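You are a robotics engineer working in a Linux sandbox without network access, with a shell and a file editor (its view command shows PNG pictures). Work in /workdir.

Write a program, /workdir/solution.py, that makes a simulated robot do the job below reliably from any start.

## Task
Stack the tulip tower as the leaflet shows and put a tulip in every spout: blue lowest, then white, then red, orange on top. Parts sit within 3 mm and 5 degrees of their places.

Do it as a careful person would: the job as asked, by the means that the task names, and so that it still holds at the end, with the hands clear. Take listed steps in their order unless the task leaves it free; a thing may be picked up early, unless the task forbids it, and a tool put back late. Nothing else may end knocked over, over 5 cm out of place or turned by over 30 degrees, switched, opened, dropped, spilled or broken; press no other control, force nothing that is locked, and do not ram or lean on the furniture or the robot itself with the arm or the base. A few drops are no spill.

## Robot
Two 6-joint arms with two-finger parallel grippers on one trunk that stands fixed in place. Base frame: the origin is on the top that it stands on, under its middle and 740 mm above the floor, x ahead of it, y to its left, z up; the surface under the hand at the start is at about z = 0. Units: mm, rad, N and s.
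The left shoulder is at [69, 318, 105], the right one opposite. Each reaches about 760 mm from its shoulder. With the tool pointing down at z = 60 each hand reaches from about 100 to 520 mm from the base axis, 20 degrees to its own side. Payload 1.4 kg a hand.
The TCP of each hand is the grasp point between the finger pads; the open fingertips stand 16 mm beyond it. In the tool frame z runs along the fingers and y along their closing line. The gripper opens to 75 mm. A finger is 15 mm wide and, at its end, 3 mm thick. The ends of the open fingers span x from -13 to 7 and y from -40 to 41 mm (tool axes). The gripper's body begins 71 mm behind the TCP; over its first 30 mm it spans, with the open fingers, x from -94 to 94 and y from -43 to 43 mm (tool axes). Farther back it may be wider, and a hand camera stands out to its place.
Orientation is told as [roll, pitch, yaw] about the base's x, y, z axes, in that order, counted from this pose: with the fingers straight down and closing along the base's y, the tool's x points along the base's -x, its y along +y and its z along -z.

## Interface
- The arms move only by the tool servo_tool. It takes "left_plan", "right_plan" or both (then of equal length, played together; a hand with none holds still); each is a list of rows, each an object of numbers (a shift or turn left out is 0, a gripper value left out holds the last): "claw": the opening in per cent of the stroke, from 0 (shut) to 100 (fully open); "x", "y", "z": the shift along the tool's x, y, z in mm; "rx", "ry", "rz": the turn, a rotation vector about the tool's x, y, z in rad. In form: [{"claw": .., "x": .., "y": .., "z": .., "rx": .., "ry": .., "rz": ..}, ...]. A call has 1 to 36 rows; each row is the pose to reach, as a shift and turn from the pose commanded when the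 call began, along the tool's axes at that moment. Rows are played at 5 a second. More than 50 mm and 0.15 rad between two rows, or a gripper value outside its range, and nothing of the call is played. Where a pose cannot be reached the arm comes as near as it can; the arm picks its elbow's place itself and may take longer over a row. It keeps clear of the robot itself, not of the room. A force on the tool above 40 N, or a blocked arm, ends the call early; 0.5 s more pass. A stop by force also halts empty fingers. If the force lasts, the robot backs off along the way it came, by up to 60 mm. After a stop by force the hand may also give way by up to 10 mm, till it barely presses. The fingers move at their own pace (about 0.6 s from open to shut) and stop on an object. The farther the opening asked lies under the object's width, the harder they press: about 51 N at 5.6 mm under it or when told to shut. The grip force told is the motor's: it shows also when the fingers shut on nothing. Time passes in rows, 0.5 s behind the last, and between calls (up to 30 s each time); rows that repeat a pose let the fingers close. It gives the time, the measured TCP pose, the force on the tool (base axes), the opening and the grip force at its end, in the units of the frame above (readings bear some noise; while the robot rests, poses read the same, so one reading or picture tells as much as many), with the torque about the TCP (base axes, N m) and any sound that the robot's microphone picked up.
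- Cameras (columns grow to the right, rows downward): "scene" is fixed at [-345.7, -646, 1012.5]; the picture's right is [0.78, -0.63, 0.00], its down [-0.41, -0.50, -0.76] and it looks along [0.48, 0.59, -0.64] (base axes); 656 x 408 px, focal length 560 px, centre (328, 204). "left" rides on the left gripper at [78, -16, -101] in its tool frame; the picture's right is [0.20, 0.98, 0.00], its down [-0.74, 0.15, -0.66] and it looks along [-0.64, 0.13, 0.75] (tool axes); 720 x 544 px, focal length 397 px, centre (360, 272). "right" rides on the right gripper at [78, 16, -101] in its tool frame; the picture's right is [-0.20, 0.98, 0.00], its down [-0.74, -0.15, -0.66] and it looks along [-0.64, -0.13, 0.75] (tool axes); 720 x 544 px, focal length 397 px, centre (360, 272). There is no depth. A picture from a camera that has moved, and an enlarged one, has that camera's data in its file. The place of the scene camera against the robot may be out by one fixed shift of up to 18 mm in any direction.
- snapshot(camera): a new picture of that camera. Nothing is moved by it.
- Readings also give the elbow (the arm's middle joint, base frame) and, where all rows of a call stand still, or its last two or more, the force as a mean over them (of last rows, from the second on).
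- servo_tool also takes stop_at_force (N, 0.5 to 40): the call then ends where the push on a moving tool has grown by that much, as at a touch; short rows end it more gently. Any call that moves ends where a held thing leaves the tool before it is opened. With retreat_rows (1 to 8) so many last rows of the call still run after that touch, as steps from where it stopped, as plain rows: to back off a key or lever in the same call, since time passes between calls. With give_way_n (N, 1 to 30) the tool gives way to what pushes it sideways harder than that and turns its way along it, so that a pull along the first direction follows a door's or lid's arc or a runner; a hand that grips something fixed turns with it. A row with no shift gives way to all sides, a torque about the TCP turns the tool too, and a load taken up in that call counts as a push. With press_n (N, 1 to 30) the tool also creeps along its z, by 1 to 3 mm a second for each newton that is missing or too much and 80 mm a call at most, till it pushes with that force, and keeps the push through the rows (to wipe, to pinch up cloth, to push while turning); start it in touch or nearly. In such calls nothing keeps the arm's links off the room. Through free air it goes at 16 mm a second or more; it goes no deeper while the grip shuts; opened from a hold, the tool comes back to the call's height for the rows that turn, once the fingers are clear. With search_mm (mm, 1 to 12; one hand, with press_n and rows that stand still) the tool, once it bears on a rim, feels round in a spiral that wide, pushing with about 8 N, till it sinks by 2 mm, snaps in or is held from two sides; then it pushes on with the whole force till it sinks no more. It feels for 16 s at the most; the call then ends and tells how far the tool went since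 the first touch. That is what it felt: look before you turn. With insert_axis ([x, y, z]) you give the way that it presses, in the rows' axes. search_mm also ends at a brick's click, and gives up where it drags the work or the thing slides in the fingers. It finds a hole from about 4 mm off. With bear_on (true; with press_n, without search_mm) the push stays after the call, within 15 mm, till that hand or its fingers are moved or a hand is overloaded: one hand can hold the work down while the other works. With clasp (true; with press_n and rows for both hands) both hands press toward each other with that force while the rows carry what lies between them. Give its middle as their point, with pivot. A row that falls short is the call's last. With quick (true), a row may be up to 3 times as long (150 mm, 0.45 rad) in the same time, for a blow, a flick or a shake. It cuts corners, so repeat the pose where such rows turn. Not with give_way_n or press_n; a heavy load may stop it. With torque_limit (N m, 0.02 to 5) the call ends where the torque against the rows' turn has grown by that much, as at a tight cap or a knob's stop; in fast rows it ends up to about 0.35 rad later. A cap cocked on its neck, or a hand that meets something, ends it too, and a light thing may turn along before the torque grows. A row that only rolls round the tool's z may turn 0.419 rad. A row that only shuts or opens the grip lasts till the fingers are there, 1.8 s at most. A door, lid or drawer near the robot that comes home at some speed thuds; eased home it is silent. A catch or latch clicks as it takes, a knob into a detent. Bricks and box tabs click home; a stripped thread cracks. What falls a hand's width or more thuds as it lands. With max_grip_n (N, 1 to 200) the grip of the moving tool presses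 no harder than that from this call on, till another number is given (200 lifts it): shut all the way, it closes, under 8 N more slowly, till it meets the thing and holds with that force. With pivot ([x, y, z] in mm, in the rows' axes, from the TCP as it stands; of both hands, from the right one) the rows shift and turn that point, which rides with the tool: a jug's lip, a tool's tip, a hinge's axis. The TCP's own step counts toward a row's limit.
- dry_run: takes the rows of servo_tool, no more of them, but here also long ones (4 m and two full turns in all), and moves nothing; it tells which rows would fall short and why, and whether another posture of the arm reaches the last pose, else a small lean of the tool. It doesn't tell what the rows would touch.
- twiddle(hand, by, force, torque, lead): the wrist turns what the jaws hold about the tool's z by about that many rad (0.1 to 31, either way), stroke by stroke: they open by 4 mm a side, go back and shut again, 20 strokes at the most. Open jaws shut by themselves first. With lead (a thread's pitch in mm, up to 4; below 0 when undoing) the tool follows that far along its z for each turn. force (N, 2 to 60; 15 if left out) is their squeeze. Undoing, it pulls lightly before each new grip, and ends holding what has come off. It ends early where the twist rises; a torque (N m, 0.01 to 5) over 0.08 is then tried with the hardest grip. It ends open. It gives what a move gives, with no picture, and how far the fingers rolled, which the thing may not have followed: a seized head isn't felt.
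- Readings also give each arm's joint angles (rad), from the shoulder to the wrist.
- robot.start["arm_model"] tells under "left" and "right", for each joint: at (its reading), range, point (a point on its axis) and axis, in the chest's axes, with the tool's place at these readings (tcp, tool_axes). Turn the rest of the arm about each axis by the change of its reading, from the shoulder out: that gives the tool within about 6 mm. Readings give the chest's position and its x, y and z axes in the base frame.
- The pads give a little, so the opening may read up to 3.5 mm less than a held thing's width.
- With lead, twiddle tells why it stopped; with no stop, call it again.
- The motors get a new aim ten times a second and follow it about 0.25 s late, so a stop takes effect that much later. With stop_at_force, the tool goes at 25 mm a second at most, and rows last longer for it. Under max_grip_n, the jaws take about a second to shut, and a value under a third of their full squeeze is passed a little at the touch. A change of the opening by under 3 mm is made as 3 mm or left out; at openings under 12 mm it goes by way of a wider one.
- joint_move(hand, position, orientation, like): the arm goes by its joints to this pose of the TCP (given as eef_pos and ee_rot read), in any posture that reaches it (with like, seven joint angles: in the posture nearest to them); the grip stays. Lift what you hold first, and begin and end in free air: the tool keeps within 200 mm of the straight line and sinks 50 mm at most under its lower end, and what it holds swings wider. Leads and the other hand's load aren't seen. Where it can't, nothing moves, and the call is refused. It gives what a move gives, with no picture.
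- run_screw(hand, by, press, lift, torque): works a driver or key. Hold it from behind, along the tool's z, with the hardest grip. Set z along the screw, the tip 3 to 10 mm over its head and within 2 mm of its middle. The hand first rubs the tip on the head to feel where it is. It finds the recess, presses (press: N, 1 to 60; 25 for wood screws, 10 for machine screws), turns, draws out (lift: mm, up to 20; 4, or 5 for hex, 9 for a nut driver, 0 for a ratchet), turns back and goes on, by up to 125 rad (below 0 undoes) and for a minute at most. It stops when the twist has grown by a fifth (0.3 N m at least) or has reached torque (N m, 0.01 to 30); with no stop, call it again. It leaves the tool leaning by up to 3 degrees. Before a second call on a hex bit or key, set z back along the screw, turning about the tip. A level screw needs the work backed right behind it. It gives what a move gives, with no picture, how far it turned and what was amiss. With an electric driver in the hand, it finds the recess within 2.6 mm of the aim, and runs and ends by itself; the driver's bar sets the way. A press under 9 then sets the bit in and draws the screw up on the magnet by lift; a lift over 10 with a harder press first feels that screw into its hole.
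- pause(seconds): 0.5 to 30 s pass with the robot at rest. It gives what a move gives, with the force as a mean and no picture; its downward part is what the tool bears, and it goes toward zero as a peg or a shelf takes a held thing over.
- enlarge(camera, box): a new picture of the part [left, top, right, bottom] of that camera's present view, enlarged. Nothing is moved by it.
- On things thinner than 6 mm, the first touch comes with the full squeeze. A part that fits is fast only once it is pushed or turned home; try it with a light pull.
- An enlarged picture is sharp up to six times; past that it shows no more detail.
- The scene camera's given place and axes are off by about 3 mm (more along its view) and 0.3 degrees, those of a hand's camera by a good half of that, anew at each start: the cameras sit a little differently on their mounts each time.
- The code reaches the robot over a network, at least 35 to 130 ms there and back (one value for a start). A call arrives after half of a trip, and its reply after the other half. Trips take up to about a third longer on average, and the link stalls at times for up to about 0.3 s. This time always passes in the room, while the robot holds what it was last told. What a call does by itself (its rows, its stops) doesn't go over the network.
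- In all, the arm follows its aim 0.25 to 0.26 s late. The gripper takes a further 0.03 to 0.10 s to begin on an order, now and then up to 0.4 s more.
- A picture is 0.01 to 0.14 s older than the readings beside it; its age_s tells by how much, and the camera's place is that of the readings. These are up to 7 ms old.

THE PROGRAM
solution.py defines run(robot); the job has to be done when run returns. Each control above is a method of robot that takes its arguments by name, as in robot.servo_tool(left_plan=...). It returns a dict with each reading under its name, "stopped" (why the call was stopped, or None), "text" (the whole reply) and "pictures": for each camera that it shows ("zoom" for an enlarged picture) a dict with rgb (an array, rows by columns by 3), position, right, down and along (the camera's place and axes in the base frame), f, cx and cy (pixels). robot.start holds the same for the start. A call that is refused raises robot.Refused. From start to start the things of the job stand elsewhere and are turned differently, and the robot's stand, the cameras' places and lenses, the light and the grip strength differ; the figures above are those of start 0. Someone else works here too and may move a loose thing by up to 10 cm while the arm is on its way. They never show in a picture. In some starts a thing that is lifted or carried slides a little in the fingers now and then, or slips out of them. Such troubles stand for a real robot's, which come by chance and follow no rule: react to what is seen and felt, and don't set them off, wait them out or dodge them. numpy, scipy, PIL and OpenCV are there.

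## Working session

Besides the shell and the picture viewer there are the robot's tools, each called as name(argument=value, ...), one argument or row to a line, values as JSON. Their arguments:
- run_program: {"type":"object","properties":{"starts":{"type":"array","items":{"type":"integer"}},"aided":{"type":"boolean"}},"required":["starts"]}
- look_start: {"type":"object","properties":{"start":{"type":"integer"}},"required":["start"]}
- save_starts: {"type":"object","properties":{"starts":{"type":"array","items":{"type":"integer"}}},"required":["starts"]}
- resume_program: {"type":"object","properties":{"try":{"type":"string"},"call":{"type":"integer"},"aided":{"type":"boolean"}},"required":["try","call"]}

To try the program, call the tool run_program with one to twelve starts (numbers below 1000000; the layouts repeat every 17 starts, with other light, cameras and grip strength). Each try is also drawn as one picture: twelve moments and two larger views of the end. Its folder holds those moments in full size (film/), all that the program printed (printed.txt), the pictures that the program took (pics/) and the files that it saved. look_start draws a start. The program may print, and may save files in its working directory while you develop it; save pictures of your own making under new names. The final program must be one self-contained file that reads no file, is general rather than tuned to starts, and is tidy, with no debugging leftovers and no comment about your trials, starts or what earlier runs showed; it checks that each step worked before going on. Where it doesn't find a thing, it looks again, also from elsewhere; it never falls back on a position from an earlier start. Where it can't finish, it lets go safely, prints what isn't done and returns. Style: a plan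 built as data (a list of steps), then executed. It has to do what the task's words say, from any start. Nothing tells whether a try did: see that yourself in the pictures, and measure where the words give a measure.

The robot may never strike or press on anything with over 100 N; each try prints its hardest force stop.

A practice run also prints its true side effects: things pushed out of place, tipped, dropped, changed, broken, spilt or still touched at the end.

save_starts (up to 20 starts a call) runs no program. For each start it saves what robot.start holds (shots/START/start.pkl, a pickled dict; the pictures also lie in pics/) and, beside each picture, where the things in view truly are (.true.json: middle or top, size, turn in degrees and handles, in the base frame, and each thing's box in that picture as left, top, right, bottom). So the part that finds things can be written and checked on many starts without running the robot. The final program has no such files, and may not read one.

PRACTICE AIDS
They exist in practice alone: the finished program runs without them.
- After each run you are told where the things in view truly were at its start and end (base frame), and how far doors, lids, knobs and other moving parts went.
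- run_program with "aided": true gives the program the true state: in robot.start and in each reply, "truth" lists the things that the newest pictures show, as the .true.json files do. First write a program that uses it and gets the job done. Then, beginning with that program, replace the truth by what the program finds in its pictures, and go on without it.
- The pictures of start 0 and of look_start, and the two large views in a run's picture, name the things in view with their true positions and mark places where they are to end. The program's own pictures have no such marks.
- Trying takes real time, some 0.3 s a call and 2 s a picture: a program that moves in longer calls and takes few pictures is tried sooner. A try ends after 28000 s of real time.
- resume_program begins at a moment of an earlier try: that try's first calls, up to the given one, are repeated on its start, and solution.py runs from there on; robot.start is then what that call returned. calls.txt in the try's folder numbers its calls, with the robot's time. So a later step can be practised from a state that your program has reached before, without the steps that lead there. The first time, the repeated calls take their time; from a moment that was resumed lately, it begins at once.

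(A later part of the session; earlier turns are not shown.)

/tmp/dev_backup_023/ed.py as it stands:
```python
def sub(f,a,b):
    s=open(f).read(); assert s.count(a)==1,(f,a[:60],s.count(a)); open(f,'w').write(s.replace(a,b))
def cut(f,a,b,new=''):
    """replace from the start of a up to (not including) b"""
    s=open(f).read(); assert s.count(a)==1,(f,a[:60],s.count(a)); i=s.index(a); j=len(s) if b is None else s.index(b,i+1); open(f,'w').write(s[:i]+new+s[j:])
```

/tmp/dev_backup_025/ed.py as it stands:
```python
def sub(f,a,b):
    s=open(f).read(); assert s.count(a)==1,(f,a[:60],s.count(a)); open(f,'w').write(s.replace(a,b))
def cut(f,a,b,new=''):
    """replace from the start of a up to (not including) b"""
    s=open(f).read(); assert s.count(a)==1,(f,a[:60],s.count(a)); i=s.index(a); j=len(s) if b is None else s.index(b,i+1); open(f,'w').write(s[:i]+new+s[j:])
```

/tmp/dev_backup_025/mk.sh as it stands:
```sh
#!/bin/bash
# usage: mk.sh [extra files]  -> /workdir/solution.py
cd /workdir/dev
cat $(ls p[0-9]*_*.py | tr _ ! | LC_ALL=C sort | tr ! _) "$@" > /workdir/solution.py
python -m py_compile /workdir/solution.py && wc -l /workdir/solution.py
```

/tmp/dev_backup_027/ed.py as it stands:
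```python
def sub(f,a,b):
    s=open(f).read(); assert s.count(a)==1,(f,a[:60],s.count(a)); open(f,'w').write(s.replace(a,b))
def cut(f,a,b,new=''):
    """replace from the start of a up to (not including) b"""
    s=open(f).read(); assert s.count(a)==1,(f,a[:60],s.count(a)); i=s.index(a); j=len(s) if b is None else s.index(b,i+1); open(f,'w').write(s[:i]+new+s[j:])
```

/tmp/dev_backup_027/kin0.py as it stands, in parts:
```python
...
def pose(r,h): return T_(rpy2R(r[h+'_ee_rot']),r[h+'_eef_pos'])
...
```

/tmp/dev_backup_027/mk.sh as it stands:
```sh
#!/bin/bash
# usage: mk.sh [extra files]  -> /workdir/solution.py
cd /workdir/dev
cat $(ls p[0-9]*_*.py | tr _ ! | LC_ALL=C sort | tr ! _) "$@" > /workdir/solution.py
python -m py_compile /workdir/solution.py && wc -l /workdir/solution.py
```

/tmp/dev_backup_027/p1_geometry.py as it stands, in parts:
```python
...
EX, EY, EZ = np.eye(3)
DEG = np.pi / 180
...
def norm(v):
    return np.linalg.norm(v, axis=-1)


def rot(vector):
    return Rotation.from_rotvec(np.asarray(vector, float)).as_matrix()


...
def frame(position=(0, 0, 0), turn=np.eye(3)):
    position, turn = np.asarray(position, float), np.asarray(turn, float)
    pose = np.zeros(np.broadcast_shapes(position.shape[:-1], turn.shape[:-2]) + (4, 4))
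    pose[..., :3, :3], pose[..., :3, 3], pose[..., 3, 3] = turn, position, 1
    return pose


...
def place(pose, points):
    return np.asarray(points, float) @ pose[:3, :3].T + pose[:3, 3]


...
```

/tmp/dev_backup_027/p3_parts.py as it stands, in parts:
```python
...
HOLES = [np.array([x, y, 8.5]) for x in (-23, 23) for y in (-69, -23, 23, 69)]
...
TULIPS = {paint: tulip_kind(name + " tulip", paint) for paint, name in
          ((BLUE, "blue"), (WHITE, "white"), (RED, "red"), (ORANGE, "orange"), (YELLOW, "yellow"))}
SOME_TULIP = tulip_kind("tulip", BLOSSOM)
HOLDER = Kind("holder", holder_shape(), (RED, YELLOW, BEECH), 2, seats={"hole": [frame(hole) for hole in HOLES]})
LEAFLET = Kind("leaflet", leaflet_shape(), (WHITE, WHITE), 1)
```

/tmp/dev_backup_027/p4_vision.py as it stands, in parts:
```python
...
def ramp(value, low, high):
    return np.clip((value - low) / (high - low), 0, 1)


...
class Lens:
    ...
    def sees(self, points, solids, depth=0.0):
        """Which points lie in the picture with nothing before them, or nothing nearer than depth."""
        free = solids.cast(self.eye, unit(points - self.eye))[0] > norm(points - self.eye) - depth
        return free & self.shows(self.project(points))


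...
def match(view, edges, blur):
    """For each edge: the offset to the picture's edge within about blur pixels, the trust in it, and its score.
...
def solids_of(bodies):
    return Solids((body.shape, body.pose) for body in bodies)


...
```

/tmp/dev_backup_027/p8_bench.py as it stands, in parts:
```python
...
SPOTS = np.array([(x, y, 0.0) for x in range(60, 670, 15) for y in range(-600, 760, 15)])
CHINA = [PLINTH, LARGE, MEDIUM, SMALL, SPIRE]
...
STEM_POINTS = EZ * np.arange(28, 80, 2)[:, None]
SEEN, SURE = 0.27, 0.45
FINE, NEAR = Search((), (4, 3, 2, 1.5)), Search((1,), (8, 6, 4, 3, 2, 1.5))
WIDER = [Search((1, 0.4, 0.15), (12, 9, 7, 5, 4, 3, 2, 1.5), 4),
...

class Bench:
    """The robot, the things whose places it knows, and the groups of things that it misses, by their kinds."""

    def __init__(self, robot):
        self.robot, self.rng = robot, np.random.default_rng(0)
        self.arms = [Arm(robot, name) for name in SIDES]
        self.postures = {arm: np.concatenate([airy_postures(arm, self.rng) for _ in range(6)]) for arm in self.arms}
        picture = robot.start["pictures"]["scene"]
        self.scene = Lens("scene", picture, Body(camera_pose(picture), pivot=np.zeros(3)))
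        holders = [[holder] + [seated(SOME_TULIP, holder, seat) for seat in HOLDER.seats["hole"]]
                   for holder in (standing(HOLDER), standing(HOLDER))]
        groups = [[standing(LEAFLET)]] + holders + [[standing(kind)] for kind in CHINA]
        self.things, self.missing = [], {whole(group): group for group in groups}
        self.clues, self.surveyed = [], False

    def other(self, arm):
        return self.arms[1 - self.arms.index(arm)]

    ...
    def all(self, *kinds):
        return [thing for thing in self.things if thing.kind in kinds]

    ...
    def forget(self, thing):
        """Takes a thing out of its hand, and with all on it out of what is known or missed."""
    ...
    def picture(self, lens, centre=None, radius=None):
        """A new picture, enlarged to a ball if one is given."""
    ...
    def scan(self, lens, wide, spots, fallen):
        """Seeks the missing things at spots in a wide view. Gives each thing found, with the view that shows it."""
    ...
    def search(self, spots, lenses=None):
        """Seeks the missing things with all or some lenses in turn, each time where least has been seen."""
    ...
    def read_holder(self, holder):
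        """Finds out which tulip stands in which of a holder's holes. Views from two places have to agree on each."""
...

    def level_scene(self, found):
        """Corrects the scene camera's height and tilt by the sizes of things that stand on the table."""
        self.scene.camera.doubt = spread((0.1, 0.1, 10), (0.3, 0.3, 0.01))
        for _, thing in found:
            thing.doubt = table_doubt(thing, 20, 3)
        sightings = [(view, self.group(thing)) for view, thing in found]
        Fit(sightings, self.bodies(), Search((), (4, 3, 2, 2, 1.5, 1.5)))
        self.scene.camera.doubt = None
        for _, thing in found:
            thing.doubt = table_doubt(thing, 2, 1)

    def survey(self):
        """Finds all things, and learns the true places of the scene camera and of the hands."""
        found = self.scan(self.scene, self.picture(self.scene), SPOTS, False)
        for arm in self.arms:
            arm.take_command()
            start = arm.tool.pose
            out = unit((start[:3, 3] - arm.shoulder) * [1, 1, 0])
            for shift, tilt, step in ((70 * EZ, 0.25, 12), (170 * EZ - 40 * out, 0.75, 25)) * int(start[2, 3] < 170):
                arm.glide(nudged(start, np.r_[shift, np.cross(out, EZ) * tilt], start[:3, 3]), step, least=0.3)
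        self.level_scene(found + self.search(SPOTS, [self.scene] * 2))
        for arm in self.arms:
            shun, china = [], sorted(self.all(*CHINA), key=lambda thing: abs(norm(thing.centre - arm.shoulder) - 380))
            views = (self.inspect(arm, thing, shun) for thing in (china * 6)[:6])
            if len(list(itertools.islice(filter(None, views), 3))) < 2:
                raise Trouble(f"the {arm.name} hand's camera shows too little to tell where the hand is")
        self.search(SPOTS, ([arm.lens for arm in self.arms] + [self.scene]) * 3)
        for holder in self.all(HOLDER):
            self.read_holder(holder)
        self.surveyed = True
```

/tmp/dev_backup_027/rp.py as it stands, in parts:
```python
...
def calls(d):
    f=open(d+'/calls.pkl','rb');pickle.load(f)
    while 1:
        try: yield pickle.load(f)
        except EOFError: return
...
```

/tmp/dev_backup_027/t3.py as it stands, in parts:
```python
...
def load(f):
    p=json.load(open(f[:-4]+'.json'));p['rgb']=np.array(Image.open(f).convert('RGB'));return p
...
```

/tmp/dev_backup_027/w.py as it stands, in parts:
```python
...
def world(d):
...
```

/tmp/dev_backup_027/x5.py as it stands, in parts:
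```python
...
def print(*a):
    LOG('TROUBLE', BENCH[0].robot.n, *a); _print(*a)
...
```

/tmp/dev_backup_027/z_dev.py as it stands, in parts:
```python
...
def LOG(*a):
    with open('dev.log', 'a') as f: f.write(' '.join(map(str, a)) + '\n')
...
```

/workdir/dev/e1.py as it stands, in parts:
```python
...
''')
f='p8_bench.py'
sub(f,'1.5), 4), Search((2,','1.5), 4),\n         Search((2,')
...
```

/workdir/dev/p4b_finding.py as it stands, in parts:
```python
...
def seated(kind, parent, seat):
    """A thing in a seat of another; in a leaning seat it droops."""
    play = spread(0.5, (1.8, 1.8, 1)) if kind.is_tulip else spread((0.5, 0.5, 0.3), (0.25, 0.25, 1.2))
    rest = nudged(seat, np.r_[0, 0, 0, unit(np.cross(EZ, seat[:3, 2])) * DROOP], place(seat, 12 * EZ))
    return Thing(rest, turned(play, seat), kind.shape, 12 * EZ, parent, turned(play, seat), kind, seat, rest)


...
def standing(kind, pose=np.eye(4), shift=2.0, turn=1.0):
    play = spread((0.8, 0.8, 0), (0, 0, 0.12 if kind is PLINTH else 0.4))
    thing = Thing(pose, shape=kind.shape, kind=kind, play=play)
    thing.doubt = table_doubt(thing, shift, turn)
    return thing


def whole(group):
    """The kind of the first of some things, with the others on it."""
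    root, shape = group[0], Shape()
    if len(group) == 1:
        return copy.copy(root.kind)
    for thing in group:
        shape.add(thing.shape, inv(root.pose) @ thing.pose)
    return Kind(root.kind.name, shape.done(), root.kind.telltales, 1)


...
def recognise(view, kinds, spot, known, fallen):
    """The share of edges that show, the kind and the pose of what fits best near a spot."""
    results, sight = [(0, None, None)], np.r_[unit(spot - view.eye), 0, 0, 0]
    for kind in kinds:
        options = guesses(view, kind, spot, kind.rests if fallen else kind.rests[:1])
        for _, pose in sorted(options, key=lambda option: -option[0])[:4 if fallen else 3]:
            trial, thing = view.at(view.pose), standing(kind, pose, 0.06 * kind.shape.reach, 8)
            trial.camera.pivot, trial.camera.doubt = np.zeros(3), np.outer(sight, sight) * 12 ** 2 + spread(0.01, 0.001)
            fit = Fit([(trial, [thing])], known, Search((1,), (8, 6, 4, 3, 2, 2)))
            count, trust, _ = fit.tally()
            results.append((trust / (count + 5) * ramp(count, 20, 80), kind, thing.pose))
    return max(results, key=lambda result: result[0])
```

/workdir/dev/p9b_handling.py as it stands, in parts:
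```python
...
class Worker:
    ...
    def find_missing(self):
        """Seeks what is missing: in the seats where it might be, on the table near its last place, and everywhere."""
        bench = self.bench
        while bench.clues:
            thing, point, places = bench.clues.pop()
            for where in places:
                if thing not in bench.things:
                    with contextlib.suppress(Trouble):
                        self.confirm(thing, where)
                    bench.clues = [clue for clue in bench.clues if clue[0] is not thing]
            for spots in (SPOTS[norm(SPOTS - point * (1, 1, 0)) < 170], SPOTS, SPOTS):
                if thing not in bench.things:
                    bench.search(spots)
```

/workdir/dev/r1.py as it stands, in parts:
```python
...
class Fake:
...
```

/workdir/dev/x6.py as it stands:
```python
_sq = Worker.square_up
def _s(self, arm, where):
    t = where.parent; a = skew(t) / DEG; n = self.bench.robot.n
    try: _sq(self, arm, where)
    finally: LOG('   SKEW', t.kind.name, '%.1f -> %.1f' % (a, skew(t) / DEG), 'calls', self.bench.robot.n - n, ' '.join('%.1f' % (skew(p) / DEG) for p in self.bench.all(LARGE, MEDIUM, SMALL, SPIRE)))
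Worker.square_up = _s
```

```bash
cd /workdir/dev; cat > /tmp/e.py <<'EOF'
from ed import *
sub('p8_bench.py','SEEN, SURE = 0.27, 0.45\n','')
sub('p4b_finding.py','''on the table

@dataclass''','''on the table

SEEN, SURE = 0.27, 0.45


@dataclass''')
sub('p4b_finding.py','''    """The share of edges that show, the kind and the pose of what fits best near a spot."""
''','''    """The share of edges that show, the kind and the pose of what fits best near a spot.

    A pose that is partly hidden counts for less, as less speaks for it.
    """
''')
sub('p4b_finding.py','''            results.append((trust / (count + 5) * ramp(count, 20, 80), kind, thing.pose))
''','''            share = trust / (count + 5) * ramp(count, 20, 80)
            bare = trial.sees(place(thing.pose, kind.shape.vertices[::3]), solids_of(known)).mean()
            results.append((min(share, SEEN + (share - SEEN) * bare), kind, thing.pose))
''')
sub('p4b_finding.py','''def whole(group):''','''def full_holder():
    """A holder, with a tulip surmised in each hole."""
    holder = standing(HOLDER)
    return [holder] + [seated(SOME_TULIP, holder, seat) for seat in HOLDER.seats["hole"]]


def whole(group):''')
cut('p8_bench.py','        holders = [[holder]','        self.things, self.missing','''        groups = [[standing(LEAFLET)], full_holder(), full_holder()] + [[standing(kind)] for kind in CHINA]
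''')
cut('p8_bench.py','        self.search(SPOTS, ([arm.lens',None,'''        self.take_stock()
        self.surveyed = True
''')
sub('p8_bench.py','''    def level_scene(self''','''    def take_stock(self):
        """Finds what is still missing and reads the holders. One that seems short of tulips is sought afresh."""
        def short(holder):
            return sum(thing.kind in TULIPS.values() for thing in self.group(holder)) < len(HOLES) - 1

        for again in (True, True, False):
            self.search(SPOTS, ([arm.lens for arm in self.arms] + [self.scene]) * 3)
            for holder in filter(short, self.all(HOLDER)):
                self.read_holder(holder)
                if again and short(holder):
                    self.forget(holder)
                    group = full_holder()
                    self.missing[whole(group)] = group
                    self.search(spots_near(holder.centre))

    def level_scene(self''')
sub('p8_bench.py','''

class Bench:''','''

def spots_near(point):
    return SPOTS[norm(SPOTS - point * (1, 1, 0)) < 170]


class Bench:''')
sub('p9b_handling.py','(SPOTS[norm(SPOTS - point * (1, 1, 0)) < 170], SPOTS, SPOTS)','(spots_near(point), SPOTS, SPOTS)')
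EOF
PYTHONPATH=. python /tmp/e.py
cat > r2.py <<'EOF'
"""first scan of recorded runs against the world at the end of their survey"""
from r1 import *
for d in sys.argv[1:]:
    if not os.path.exists(d+'/world.pkl'): continue
    W=[(n,p) for n,p,par,s in pickle.load(open(d+'/world.pkl','rb'))['things'] if par is None]
    R=Fake(d);b=Bench(R);log=[];idf=b.identify
    def spy(*a):
        r=idf(*a);log.append(r);return r
    b.identify=spy
    found=b.scan(b.scene,b.picture(b.scene),SPOTS,False);out=[]
    for (v,t),r in zip(found,[r for r in log if r[0]>=SEEN]):
        e=min([norm((t.pose[:3,3]-p[:3,3])[:2]) for n,p in W if n==t.kind.name] or [999])
        out.append('%s %.2f%s'%(t.kind.name[:3],r[0],' OFF %.0f'%e if e>(60 if t.kind is LEAFLET else 25) else ''))
    print(d.split('/')[-1],R.faked,' '.join(out),'MISSING' if b.missing else '',[k.name for k in b.missing] or '',flush=True)
EOF
export OMP_NUM_THREADS=1 OPENBLAS_NUM_THREADS=1
(python r2.py /workdir/runs/02[56]_* > /tmp/o1.txt &  python r2.py /workdir/runs/02[789]_* > /tmp/o2.txt; wait); cat /tmp/o1.txt /tmp/o2.txt
```

```text
025_start102 0 lea 0.57 hol 0.64 hol 0.58 lar 0.80 med 0.70 sma 0.69 pli 0.55 spi 0.70  
025_start103 0 lea 0.43 hol 0.61 hol 0.45 lar 0.68 sma 0.53 pli 0.46 spi 0.63 MISSING ['medium tier']
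025_start104 0 lea 0.41 hol 0.66 hol 0.46 lar 0.70 med 0.67 pli 0.58 sma 0.61 MISSING ['spire']
025_start105 0 lea 0.43 hol 0.57 hol 0.52 lar 0.74 med 0.72 sma 0.78 pli 0.55 spi 0.69  
025_start14 0 lea 0.55 hol 0.66 hol 0.44 sma 0.60 lar 0.44 pli 0.37 spi 0.50 med 0.45  
025_start15 4 lea 0.40 hol 0.69 hol 0.41 med 0.76 sma 0.64 pli 0.64 spi 0.34 MISSING ['large tier']
026_start14 0 lea 0.55 hol 0.66 hol 0.44 sma 0.60 lar 0.44 pli 0.37 spi 0.50 med 0.45  
026_start202 2 lea 0.76 hol 0.48 hol 0.42 med 0.57 lar 0.39 pli 0.48 spi 0.60 sma 0.36  
026_start203 0 lea 0.53 hol 0.62 hol 0.55 lar 0.75 med 0.72 sma 0.70 pli 0.57 spi 0.63  
026_start204 0 lea 0.43 hol 0.52 hol 0.46 lar 0.47 sma 0.52 spi 0.44 med 0.38 MISSING ['plinth']
026_start205 0 lea 0.51 hol 0.49 hol 0.52 pli 0.42 lar 0.40 spi 0.48 sma 0.38 MISSING ['medium tier']
026_start206 2 lea 0.58 hol 0.64 hol 0.52 lar 0.67 med 0.76 sma 0.72 pli 0.41 spi 0.47  
026_start207 0 lea 0.39 hol 0.58 hol 0.52 lar 0.77 med 0.77 sma 0.78 pli 0.67 spi 0.71  
026_start208 0 lea 0.54 hol 0.61 hol 0.50 lar 0.73 med 0.80 pli 0.63 sma 0.77 spi 0.70  
026_start209 0 lea 0.46 hol 0.59 hol 0.51 sma 0.70 med 0.67 pli 0.45 spi 0.59 MISSING ['large tier']
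026_start211 0 lea 0.45 hol 0.56 hol 0.49 lar 0.50 med 0.69 pli 0.46 spi 0.56 MISSING ['small tier']
027_start210 2 lea 0.43 hol 0.55 hol 0.50 med 0.68 spi 0.59 lar 0.38 MISSING ['plinth', 'small tier']
027_start212 2 hol 0.64 hol 0.45 lar 0.59 pli 0.40 med 0.48 spi 0.60 sma 0.39 MISSING ['leaflet']
027_start216 0 lea 0.62 hol 0.54 hol 0.57 lar 0.68 med 0.69 pli 0.58 sma 0.61 spi 0.49  
027_start218 0 lea 0.72 hol 0.78 hol 0.49 pli 0.62 lar 0.79 med 0.76 sma 0.78 spi 0.64  
027_start219 2 lea 0.48 hol 0.64 hol 0.45 med 0.69 sma 0.54 lar 0.55 pli 0.59 MISSING ['spire']
027_start220 0 lea 0.53 hol 0.61 hol 0.52 lar 0.78 med 0.75 pli 0.60 sma 0.78 spi 0.67  
027_start228 0 lea 0.39 hol 0.58 hol 0.41 med 0.70 pli 0.51 MISSING ['large tier', 'small tier', 'spire']
028_start220 0 lea 0.53 hol 0.61 hol 0.52 lar 0.78 med 0.75 pli 0.60 sma 0.77 spi 0.67  
028_start221 0 lea 0.40 hol 0.68 hol 0.65 lar 0.76 med 0.78 pli 0.67 sma 0.77 spi 0.63  
028_start222 0 lea 0.44 hol 0.64 hol 0.55 lar 0.69 pli 0.57 sma 0.76 spi 0.76 MISSING ['medium tier']
028_start223 0 lea 0.39 hol 0.64 hol 0.50 sma 0.71 pli 0.60 lar 0.46 spi 0.63 med 0.30  
029_start224 1 lea 0.58 hol 0.54 hol 0.44 lar 0.70 med 0.75 sma 0.76 pli 0.55 spi 0.73  
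029_start225 0 lea 0.50 hol 0.57 hol 0.50 lar 0.71 med 0.72 pli 0.62 sma 0.73 spi 0.61  
029_start226 0 lea 0.75 hol 0.54 hol 0.46 lar 0.62 med 0.65 sma 0.64 pli 0.74 spi 0.78  
029_start227 0 lea 0.52 hol 0.58 hol 0.62 lar 0.70 med 0.76 sma 0.66 pli 0.57 spi 0.65  
029_start229 0 lea 0.70 hol 0.56 hol 0.48 lar 0.65 med 0.67 spi 0.75 sma 0.38 MISSING ['plinth']
029_start230 0 lea 0.54 hol 0.71 hol 0.61 OFF 71 lar 0.75 med 0.78 sma 0.77 pli 0.57 spi 0.72  
029_start232 1 lea 0.51 hol 0.61 hol 0.52 lar 0.61 med 0.58 spi 0.55 sma 0.39 MISSING ['plinth']
029_start233 0 lea 0.49 hol 0.53 hol 0.56 lar 0.78 med 0.76 pli 0.68 sma 0.73 spi 0.76  
029_start234 0 lea 0.55 hol 0.62 hol 0.54 lar 0.70 med 0.76 pli 0.64 sma 0.76 spi 0.57  
029_start236 0 lea 0.30 hol 0.71 lar 0.67 sma 0.74 pli 0.65 med 0.73 spi 0.65 MISSING ['holder']
029_start237 0 lea 0.52 hol 0.62 hol 0.49 lar 0.77 med 0.74 spi 0.66 pli 0.63 sma 0.79  
```

```bash
cd /workdir/runs; for s in 226 230 234; do grep -n -B5 -A4 "fell short\|can't reach\|has slipped" 029_start$s/dev.log | cut -c1-170; echo; done; cat /tmp/q2.py; python /tmp/q2.py 029_start230 189 | cut -c1-900
```

```text
66-   misfit [ 0.5 -0.3  0.5]
67-  fit 41 call 154 l:0.75/256 r:0.76/355 s:0.70/58 | small:0.71/228 1.1s 
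68-   after arm small tier [ 0.5 -0.6  0.3]
69-ITEM spire left 40 4+5 small tier call 154 cpu 109 real 674
70-  fit 42 call 160 l:0.64/676 | spire:0.53/41 red t:0.14/54 blue :0.25/75 0.4s 
71:TROUBLE 164 Trying again, as the left arm stopped: it fell short.
72-ITEM spire left 32 2+8 small tier call 164 cpu 112 real 701
73-  fit 43 call 167 l:0.59/554 | spire:0.58/58 white:0.16/72 red t:0.24/75 0.5s 
74-  fit 44 call 169 l:0.62/437 | spire:0.57/66 0.4s 
75-  fit 45 call 171 l:0.68/365 | holde:0.41/52 spire:0.56/73 0.4s 
--
232-   after arm red tulip [ 0.8 -0.5  3.9]
233-ITEM red tulip right 20 0+0 small tier call 572 cpu 297 real 2479
234-  fit 124 call 577 r:0.80/377 | holde:0.58/111 0.2s 
235-  fit 125 call 579 r:0.78/354 | holde:0.61/135 0.2s 
236-STOPPED 583 stopped in row 10 (right hand): the held thing left the tool; the commanded pose is now the measured one
237:TROUBLE 585 The red tulip has slipped from the hand.
238-TROUBLE 585 Trying again, as the right arm stopped: stopped in row 10 (right hand): the held thing left the tool; the commanded pose is now the measured one.
239-  recognise scene [405. -45.] 0.63 ('red tulip', array([483.6, -35.7,   1.9]), 83) 0.2s
240-ITEM red tulip left 50 19+3 small tier call 589 cpu 299 real 2521
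241-  fit 126 call 595 l:0.75/419 | red t:0.71/145 | red t [ 1.4 -1.6  1.3] [ 0.2 -0.9  0.4] 0.1s 

81-   after arm small tier [ 1.  -0.6  0.1]
82-ITEM spire left 32 6+5 small tier call 181 cpu 136 real 864
83-  fit 45 call 185 l:0.61/338 | holde:0.21/53 spire:0.64/70 0.3s 
84-  fit 45 call 185 l:0.65/322 | spire:0.64/70 | l [-2.2  2.5  1.1] [ 0.2 -0.2 -1. ] | spire [-1.6  1.3  0. ] [-0.   0.  -0.1] 1.6s WIDER
85-  fit 46 call 187 l:0.64/288 | spire:0.59/89 0.3s 
86:TROUBLE 191 Trying again, as the left arm stopped: it fell short.
87-ITEM spire right 48 1+5 small tier call 191 cpu 139 real 897
88-  fit 47 call 197 r:0.78/589 | spire:0.66/98 | spire [ 0.5 -0.8  0. ] [ 0.   0.  -0.2] 0.2s 
89-  fit 48 call 199 r:0.76/532 | holde:0.41/78 spire:0.67/101 0.2s 
90-  fit 49 call 201 r:0.74/409 | spire:0.60/97 0.2s 

57-   after arm medium tier [ 1.1 -0.7  0.2]
58-ITEM small tier right 60 9+3 medium tier call 126 cpu 105 real 609
59-  fit 36 call 133 r:0.86/760 | small:0.67/68 | r [-2.9 -4.1 -4.8] [-0.6 -0.2  0.2] 0.3s 
60-  fit 37 call 135 r:0.83/753 | small:0.65/63 0.3s 
61-  fit 38 call 137 r:0.80/639 | small:0.62/94 0.2s 
62:TROUBLE 143 Trying again, as the right arm can't reach.
63-ITEM small tier right 61 0+8 medium tier call 143 cpu 108 real 650
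64-  fit 39 call 150 r:0.69/425 l:0.67/432 s:0.82/707 | mediu:0.71/244 small:0.70/854 | l [-0.6 -1.   2.6] [ 0.1 -0.7 -0. ] | small [-0.1 -1.1 -0.2] [ 0.1 -0.   0.4] | me
65-   misfit [ 1.2 15.   2.2]
66-  fit 40 call 154 r:0.64/374 l:0.70/424 s:0.83/708 | mediu:0.71/252 small:0.70/844 1.1s 

import pickle,sys
d=sys.argv[1];want=list(map(int,sys.argv[2:]))
f=open(d+'/calls.pkl','rb');pickle.load(f);n=0
while n<max(want):
    name,kw,s=pickle.load(f)
    if kw is None: continue
    n+=1
    if n in want: print(n,name,(s.get('text') or str(s))[:500].replace('\n',' | '));print()
189 joint_move time_s: 387.3 | left_eef_pos: [161.4, 216.7, 73.2] | left_ee_rot: [0.017, -0.576, -1.689] | left_wrist_force: [0.5, 0.5, 0.5] | left_ft_torque: [0.02, -0.01, -0.01] | left_finger_gap: 53.5 | left_gripper_force: 0.0 | left_joint angles: [0.276, -0.71, 0.0, 2.503, 1.229, 1.007, -1.374] | left_elbow: [-86.8, 341.0, 304.9] | right_eef_pos: [349.3, -133.0, 236.8] | right_ee_rot: [-0.517, -1.056, 1.956] | right_wrist_force: [0.3, -0.5, 0.5] | right_ft_torque: [0.02, 0.01, -0.04] | right_finger_gap: 74.9 | right_gripper_force: 0.
```

```bash
cd /workdir/runs; cat > /tmp/q3.py <<'EOF'
import pickle,sys,re
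d=sys.argv[1];want=list(map(int,sys.argv[2:]))
f=open(d+'/calls.pkl','rb');pickle.load(f);n=0
while n<max(want):
    name,kw,s=pickle.load(f)
    if kw is None: continue
    n+=1
    if n in want: print(n,name,[l[:300] for l in (s.get('text') or str(s)).split('\n') if not re.match(r'(right_|chest|time_s|left_(ee_rot|ft|finger|gripper|elbow))',l)])
EOF
python /tmp/q3.py 029_start230 188; python /tmp/q3.py 029_start226 161;  cat /workdir/dev/p7_paths.py; sed -n 1,106p /workdir/dev/p5_kinematics.py
```

```text
188 servo_tool ['left_eef_pos: [161.3, 216.4, 73.3]', 'left_wrist_force: [-0.6, 0.6, 1.7]', 'left_joint angles: [0.278, -0.709, 0.0, 2.501, 1.229, 1.005, -1.372]', "left hand out of reach, approached as far as the arm can: row 2 (row 2: the arm would meet the robot's body; short by 3.0 mm and 0.0 rad)", "left joints allow a turn about the tool's z of: [0.0, -0.349]"]
161 servo_tool ['left_eef_pos: [214.3, 152.4, 95.3]', 'left_wrist_force: [-0.4, -0.2, 1.9]', 'left_joint angles: [0.696, -0.675, 0.0, 2.471, 0.716, 1.464, -0.075]', "left hand out of reach, approached as far as the arm can: row 2 (row 2: the arm would meet the robot's body; short by 4.0 mm and 0.0 rad)", "left joints allow a turn about the tool's z of: [2.094, -2.443]"]


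# ---------------------------------------------------------------- clearance and paths

LEVERS = np.array([380, 400, 330, 240, 190, 110.0])
WORK_AREA = np.array([(-260, -700, 0), (740, 800, 900)])
ROOM, CRUISE, ARM_GAP = 26.0, 138.0, 25.0
GAZE = rot(EX * 17 * DEG)[:, 2]


def travel(a, b):
    """About how far the hand's parts go between two sets of angles."""
    return norm((a - b) * LEVERS)


class Space:
    """The clearance of one arm, with its fingers at an opening and perhaps a load, from obstacles and the other arm."""

    def __init__(self, arm, obstacles, opening, load=None, partner=()):
        self.arm, self.solids, self.partner = arm, Solids(obstacles), Solids(partner)
        jaw = frame(EY * opening / 2)
        carried = [(HANDS[arm.side], np.eye(4), 2), (FINGER, jaw, 0), (FINGER, MIRRORED @ jaw, 0)]
        carried += [(*load, 0)] if load else []
        self.beads = {link: shape.beads + (0, 0, 0, 4) for link, shape in LINKS.items()}
        self.beads[1] = self.beads[1][self.beads[1][:, 2] > 180]
        self.beads[6] = np.concatenate([np.c_[place(pose, shape.beads[:, :3]), shape.beads[:, 3] + spare]
                                        for shape, pose, spare in carried])
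        self.radii = np.concatenate([beads[:, 3] for beads in self.beads.values()])

    def points(self, angles, beads=None):
        frames = self.arm.frames(angles)
        return np.concatenate([rows[:, :3] @ frames[:, link, :3, :3].transpose(0, 2, 1) + frames[:, link, None, :3, 3]
                               for link, rows in (beads or self.beads).items()], 1)

    def height(self, angles):
        return (self.points(angles)[..., 2] - self.radii).min(1)

    def clearance(self, angles, most=60.0):
        points = self.points(angles)
        flat, most = points.reshape(-1, 3), np.tile(self.radii + most, len(points))
        gaps = np.minimum(self.solids.distance(flat, most), self.partner.distance(flat, most + ARM_GAP) - ARM_GAP)
        inside = np.minimum(points - WORK_AREA[0], WORK_AREA[1] - points).min(2)
        gaps = np.minimum(gaps.reshape(len(points), -1), inside)
        upper, hand = self.points(angles, {1: LINKS[1].beads}), points[:, -len(self.beads[6]):]
        own = norm(hand[:, :, None] - upper[:, None]) - self.beads[6][:, 3:] - LINKS[1].beads[:, 3]
        return np.minimum((gaps - self.radii).min(1), own.min((1, 2)))

    def routes(self, start, goal, rng):
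        """Corners of clear paths above all loose things. It asks less near ends that are tight or low."""
        ends, spare = np.array([start, goal]), self.arm.spare
        given, heights = self.clearance(ends), self.height(ends) - 8
        given = np.minimum(0.7 * given, given - 1.5)

        def roomy(rows, room):
            away = travel(rows[:, None], ends)
            high = self.height(rows) >= np.minimum(CRUISE + spare, np.min(heights + 0.2 * away, 1))
            needed = np.minimum(room + spare, np.min(given + 0.15 * away, 1))
            return high & (self.clearance(rows, room + spare + 1) >= needed) & (self.arm.leeway(rows) > -0.02)

        for room, count in ((ROOM, 0), (ROOM, 50), (0.7 * ROOM, 120), (0.4 * ROOM, 250)):
            nodes = start + (goal - start) * rng.choice([0, 0, 0.3, 0.5, 0.7, 1, 1], (count, 1))
            nodes += (rng.normal(size=(count, 6)) + (0, -1, 0, 0, 0, 0)) * rng.uniform(15, 130, (count, 1)) / LEVERS
            nodes = nodes[self.arm.leeway(nodes) > 0.03]
            nodes = np.r_[ends, nodes[roomy(nodes, room)] if len(nodes) else nodes]
            costs, checked = travel(nodes[:, None], nodes) + 60, set()
            for _ in range(1 + count):
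                before = csgraph.dijkstra(costs, indices=1, return_predecessors=True)[1]
                if before[0] < 0:
                    break
                corners = [0]
                while corners[-1] != 1:
                    corners.append(before[corners[-1]])
                for a, b in zip(corners, corners[1:]):
                    if (a, b) not in checked:
                        if not roomy(np.linspace(nodes[a], nodes[b], int(costs[a, b] / 22) + 2), room).all():
                            costs[a, b] = costs[b, a] = 0
                            break
                        checked.add((a, b))
                else:
                    yield nodes[corners]
                    break

    def pace(self, corners):
        """Rows along the corners: slow near them and near obstacles."""
        rows = []
        for start, end in zip(corners, corners[1:]):
            length = travel(start, end)
            marks = np.linspace(0, length, int(length / 25) + 2)
            gaps = self.clearance(np.linspace(start, end, len(marks)))
            done = 0.0
            while done < length:
                ease = 8 + 0.7 * min(done, length - done)
                done = min(length, done + np.clip(min(ease, 1.2 * np.interp(done + 10, marks, gaps)), 8, 45))
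                rows.append(start + (end - start) * done / length)
        return np.array(rows or corners[-1:])


def airy_postures(arm, rng):
    """Many postures by chance, with the hand well above the table."""
    angles = rng.uniform((-1.9, -1.1, -1.1, -0.6, -1.15, -1.6), (1.9, 1.0, 1.2, 1.5, 1.15, 1.6), (20000, 6))
    tools = arm.frames(angles)[:, 6]
    inside = np.all((tools[:, :3, 3] > (40, -640, 160)) & (tools[:, :3, 3] < (600, 740, 520)), 1)
    return angles[inside & (tools[:, 2, 2] < 0.1) & (arm.leeway(angles) > 0.08)]


def facing(arm, postures, target, count):
    """So many of the postures as have a target nearest to the middle of the camera's free view."""
    sights = (inv(arm.frames(postures)[:, 6] @ arm.camera.local) @ np.r_[target, 1])[:, :3]
    return postures[np.argsort(angle_between(sights, GAZE) + (norm(sights) < 190))[:count]]


# ---------------------------------------------------------------- the arms' build

SIDES = {"left": 1, "right": -1}
JOINTS = [0, 1, 3, 4, 5, 6]
SHOULDER = np.array([60, 300, 105.0])
UPPER_ARM, FOREARM, WRIST = 264.0, np.array([245, 0, 60.0]), 74.0
LINK_STEPS = np.array([(0, 0, 0), (20, 0, 0), (0, 0, UPPER_ARM), FOREARM, (WRIST, 0, 0), (0, 0, 0)])
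LINK_AXES = [2, 1, 1, 1, 2, 0]
TOOL = frame((166.3, 0, -44), rot(EY * np.pi / 2))
JOINT_ZERO = np.array([0, 0, np.pi / 2, 0, np.pi / 2, 0])


def joint_signs(side):
    """From the joint readings to angles about the links' own axes."""
    return np.array([-side, 1, 1, 1, side, -side])


def link_frames(side, angles):
    """For rows of six angles: the frames of the six links, and that of the tool."""
    angles = np.atleast_2d(angles)
    pose, frames = frame(SHOULDER * [1, side, 1]), []
    for k, axis in enumerate(LINK_AXES):
        i, j = (axis + 1) % 3, (axis + 2) % 3
        step = np.tile(frame(LINK_STEPS[k]), (len(angles), 1, 1))
        step[:, i, i] = step[:, j, j] = np.cos(angles[:, k])
        step[:, j, i], step[:, i, j] = np.sin(angles[:, k]), -np.sin(angles[:, k])
        pose = pose @ step
        frames.append(pose)
    return np.stack(frames + [pose @ TOOL], 1)


def link_angles(side, poses):
    """The elbow-up angles for rows of tool poses; NaN where out of reach."""
    wrist = np.reshape(poses, (-1, 4, 4)) @ inv(TOOL)
    x, y, z = (wrist[:, :3, 3] - SHOULDER * [1, side, 1]).T
    swing = np.arctan2(y, x)
    turn = rot(-swing[:, None] * EZ) @ wrist[:, :3, :3]
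    pitch, yaw = np.arctan2(-turn[:, 2, 0], turn[:, 0, 0]), np.arcsin(np.clip(turn[:, 1, 0], -1, 1))
    roll = np.arctan2(-turn[:, 1, 2], turn[:, 1, 1])
    out, up = np.hypot(x, y) - LINK_STEPS[1, 0] - WRIST * np.cos(pitch), z + WRIST * np.sin(pitch)
    length = norm(FOREARM)
    cos = (out ** 2 + up ** 2 - UPPER_ARM ** 2 - length ** 2) / (2 * UPPER_ARM * length)
    bend = np.arccos(np.where(abs(cos) <= 1, cos, np.nan))
    shoulder = np.arctan2(out, up) - np.arctan2(length * np.sin(bend), UPPER_ARM + length * np.cos(bend))
    elbow = bend + np.arctan2(FOREARM[2], FOREARM[0]) - np.pi / 2
    return np.stack([swing, shoulder, elbow, pitch - shoulder - elbow, yaw, roll], 1)


def plain_shape(boxes=(), rods=()):
    """A dark shape from boxes (low, high) and rods (start, end, radius); the rods are its beads."""
    shape = Shape()
    for low, high in boxes:
        shape.box(low, high, BLACK, bevel=None)
    for start, end, radius in rods:
        length = norm(np.subtract(end, start))
        shape.lathe(along(start, np.subtract(end, start)), [(-0.5 * radius, radius, BLACK),
                                                            (length + 0.5 * radius, radius, BLACK)], outlined=False)
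        shape.string(start, end, radius * 1.08)
    return shape


def finger_shape():
    """One finger, its pad at y = 0 and its back toward +y."""
    shape = Shape()
    rows = [(16, -4, 2.5), (-17, -35, 7), (-36, -53, 14.5), (-52, -80, 21), (-56, -94, 21), (-68, -94, 21)]
    for pair in zip(rows, rows[1:]):
        shape.hull([(x, y, z) for z, back, thick in pair for x in (back, 7) for y in (0, thick)], BLACK)
    heights, backs, thicks = np.array(rows[::-1]).T
    for z in (14, 7, -1, -10, -20, -32, -45, -58):
        back, radius = np.interp(z, heights, backs), np.interp(z, heights, thicks) / 2
        shape.string((back + radius, radius, z), (7 - radius, radius, z), radius, max(2.2 * radius, 8))
    return shape.done()


def hand_shape(side):
    camera = np.array([88, -17 * side, -110])
    shape = plain_shape([((-94, -40, -88), (8, 40, -66)), (camera - (13, 13, 14), camera + (13, 13, 14))],
                        [((-43, 0, -104), (-43, 0, -175), 29), ((-18, -4 * side, -122), (72, -14 * side, -114), 5)])
    for y in (-28, -9, 9, 28):
        shape.string((-82, y, -77), (-4, y, -77), 14, 20)
    shape.string((-80, 0, -98), (-80, 0, -98), 18)
    shape.string(camera, camera, 17)
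    return shape.done()


FINGER, MIRRORED = finger_shape(), np.diag([1.0, -1, 1, 1])
HANDS = {side: hand_shape(side) for side in SIDES.values()}
LINKS = {1: plain_shape(rods=[((0, 0, 70), (0, 0, 215), 36), ((0, -34, 264), (0, 34, 264), 38)]).done(),
         2: plain_shape(rods=[((10, -22, 10), (60, -22, 60), 27), ((10, 22, 10), (60, 22, 60), 27),
                              ((80, 0, 58), (225, 0, 60), 35)]).done(),
         3: plain_shape(rods=[((0, 0, 0), (45, 0, 10), 36), ((74, 0, 35), (74, 0, 72), 31)]).done()}
PEDESTAL = plain_shape([((-42, -100, -105), (36, 100, -101))])
PEDESTAL.lathe(np.eye(4), [(*row, BLACK) for row in ((-105, 42), (-42, 42), (-22, 60), (20, 60), (45, 45))],
               outlined=False)
PEDESTAL.done()
MAST = plain_shape(rods=[((0, 0, 0), (0, 0, 35), 46), ((-14, 0, 60), (-162, 0, 534), 24),
                         ((-162, 0, 534), (-162, 0, 740), 28)]).done()


def arm_shapes(side, frames, gap):
    """The arm's shapes at their poses, for one row of link frames."""
    tool = frames[6]
    return ([(shape, frames[link]) for link, shape in LINKS.items()] + [(HANDS[side], tool)]
            + [(FINGER, tool @ frame(EY * gap / 2)), (FINGER, tool @ MIRRORED @ frame(EY * gap / 2))])
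```

```bash
cd /workdir/dev; cat > /tmp/e.py <<'EOF'
from ed import *
cut('p8_bench.py','        groups = [[standing(LEAFLET)], full','\n    def other(self','''        self.things, self.missing, self.clues, self.surveyed = [], {}, [], False
''')
sub('p8_bench.py','''        found = self.scan(self.scene, self.picture(self.scene), SPOTS, False)
''','''        groups = [[standing(LEAFLET)], full_holder(), full_holder()] + [[standing(kind)] for kind in CHINA]
        self.things, self.missing = [], {whole(group): group for group in groups}
        found = self.scan(self.scene, self.picture(self.scene), SPOTS, False)
''')
EOF
PYTHONPATH=. python /tmp/e.py; sed -n 18,36p p8_bench.py; tail -48 p8_bench.py
python - <<'EOF'
import pickle
for s in (230,224):
    st=pickle.load(open(f'/workdir/runs/029_start{s}/calls.pkl','rb'));print(s,st['left_eef_pos'],st['right_eef_pos'],st['pictures']['scene']['position'])
EOF
```

```text
    return SPOTS[norm(SPOTS - point * (1, 1, 0)) < 170]


class Bench:
    """The robot, the things whose places it knows, and the groups of things that it misses, by their kinds."""

    def __init__(self, robot):
        self.robot, self.rng = robot, np.random.default_rng(0)
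        self.arms = [Arm(robot, name) for name in SIDES]
        self.postures = {arm: np.concatenate([airy_postures(arm, self.rng) for _ in range(6)]) for arm in self.arms}
        picture = robot.start["pictures"]["scene"]
        self.scene = Lens("scene", picture, Body(camera_pose(picture), pivot=np.zeros(3)))
        self.things, self.missing, self.clues, self.surveyed = [], {}, [], False

    def other(self, arm):
        return self.arms[1 - self.arms.index(arm)]

    def nearest_arm(self, point):
        return min(self.arms, key=lambda arm: norm(point - arm.shoulder))
                        if kind is None:
                            self.things.remove(tulip)

    def take_stock(self):
        """Finds what is still missing and reads the holders. One that seems short of tulips is sought afresh."""
        def short(holder):
            return sum(thing.kind in TULIPS.values() for thing in self.group(holder)) < len(HOLES) - 1

        for again in (True, True, False):
            self.search(SPOTS, ([arm.lens for arm in self.arms] + [self.scene]) * 3)
            for holder in filter(short, self.all(HOLDER)):
                self.read_holder(holder)
                if again and short(holder):
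                    self.forget(holder)
                    group = full_holder()
                    self.missing[whole(group)] = group
                    self.search(spots_near(holder.centre))

    def level_scene(self, found):
        """Corrects the scene camera's height and tilt by the sizes of things that stand on the table."""
        self.scene.camera.doubt = spread((0.1, 0.1, 10), (0.3, 0.3, 0.01))
        for _, thing in found:
            thing.doubt = table_doubt(thing, 20, 3)
        sightings = [(view, self.group(thing)) for view, thing in found]
        Fit(sightings, self.bodies(), Search((), (4, 3, 2, 2, 1.5, 1.5)))
        self.scene.camera.doubt = None
        for _, thing in found:
            thing.doubt = table_doubt(thing, 2, 1)

    def survey(self):
        """Finds all things, and learns the true places of the scene camera and of the hands."""
        groups = [[standing(LEAFLET)], full_holder(), full_holder()] + [[standing(kind)] for kind in CHINA]
        self.things, self.missing = [], {whole(group): group for group in groups}
        found = self.scan(self.scene, self.picture(self.scene), SPOTS, False)
        for arm in self.arms:
            arm.take_command()
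            start = arm.tool.pose
            out = unit((start[:3, 3] - arm.shoulder) * [1, 1, 0])
            for shift, tilt, step in ((70 * EZ, 0.25, 12), (170 * EZ - 40 * out, 0.75, 25)) * int(start[2, 3] < 170):
                arm.glide(nudged(start, np.r_[shift, np.cross(out, EZ) * tilt], start[:3, 3]), step, least=0.3)
        self.level_scene(found + self.search(SPOTS, [self.scene] * 2))
        for arm in self.arms:
            shun, china = [], sorted(self.all(*CHINA), key=lambda thing: abs(norm(thing.centre - arm.shoulder) - 380))
            views = (self.inspect(arm, thing, shun) for thing in (china * 6)[:6])
            if len(list(itertools.islice(filter(None, views), 3))) < 2:
                raise Trouble(f"the {arm.name} hand's camera shows too little to tell where the hand is")
        self.take_stock()
        self.surveyed = True
230 [196.2, 619.7, 110.4] [305.8, -295.0, 125.0] [ -99.3 -260.8  916.8]
224 [397.7, 294.7, 106.9] [388.5, -219.2, 121.5] [ -27.7 -688.1 1200.1]
```

```bash
cd /workdir/dev; cat > x7.py <<'EOF'
_scan = Bench.scan
_first = [True]
def _inj(self, lens, wide, spots, fallen):
    found = _scan(self, lens, wide, spots, fallen)
    if _first and _first.pop():
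        p = np.array(self.robot.start['pictures']['scene']['position'])
        hs = self.all(HOLDER)
        if norm(p - [-99.3, -260.8, 916.8]) < 1:
            hs[1].local = frame((302, -238, 0), rot(EZ * 174 * DEG)); LOG('INJECT turn')
        if norm(p - [-27.7, -688.1, 1200.1]) < 1:
            hs[0].local = hs[0].local @ frame(46 * EY); LOG('INJECT shift')
    return found
Bench.scan = _inj
EOF
./mk.sh z_dev.py x5.py x6.py x7.py; export OMP_NUM_THREADS=1 OPENBLAS_NUM_THREADS=1; cd /tmp/smoke; rm -rf *; python /tmp/smoke.py /workdir/runs/029_start227 160 2>&1 | tail -5; tail -3 dev.log | cut -c1-150;  rm -rf *; python /tmp/smoke.py /workdir/runs/029_start230 100 2>&1 | tail -5; grep -h "INJ\|READ" dev.log
```

```text
2409 /workdir/solution.py
DIVERGED at 92 servo_tool joint_move
end at 91
hello
  fit 27 call 85 r:0.82/445 | large:0.72/75 0.3s 
END cpu 57 real 56
TROUBLE 91 hello
DIVERGED at 10 joint_move enlarge
end at 9
hello
```

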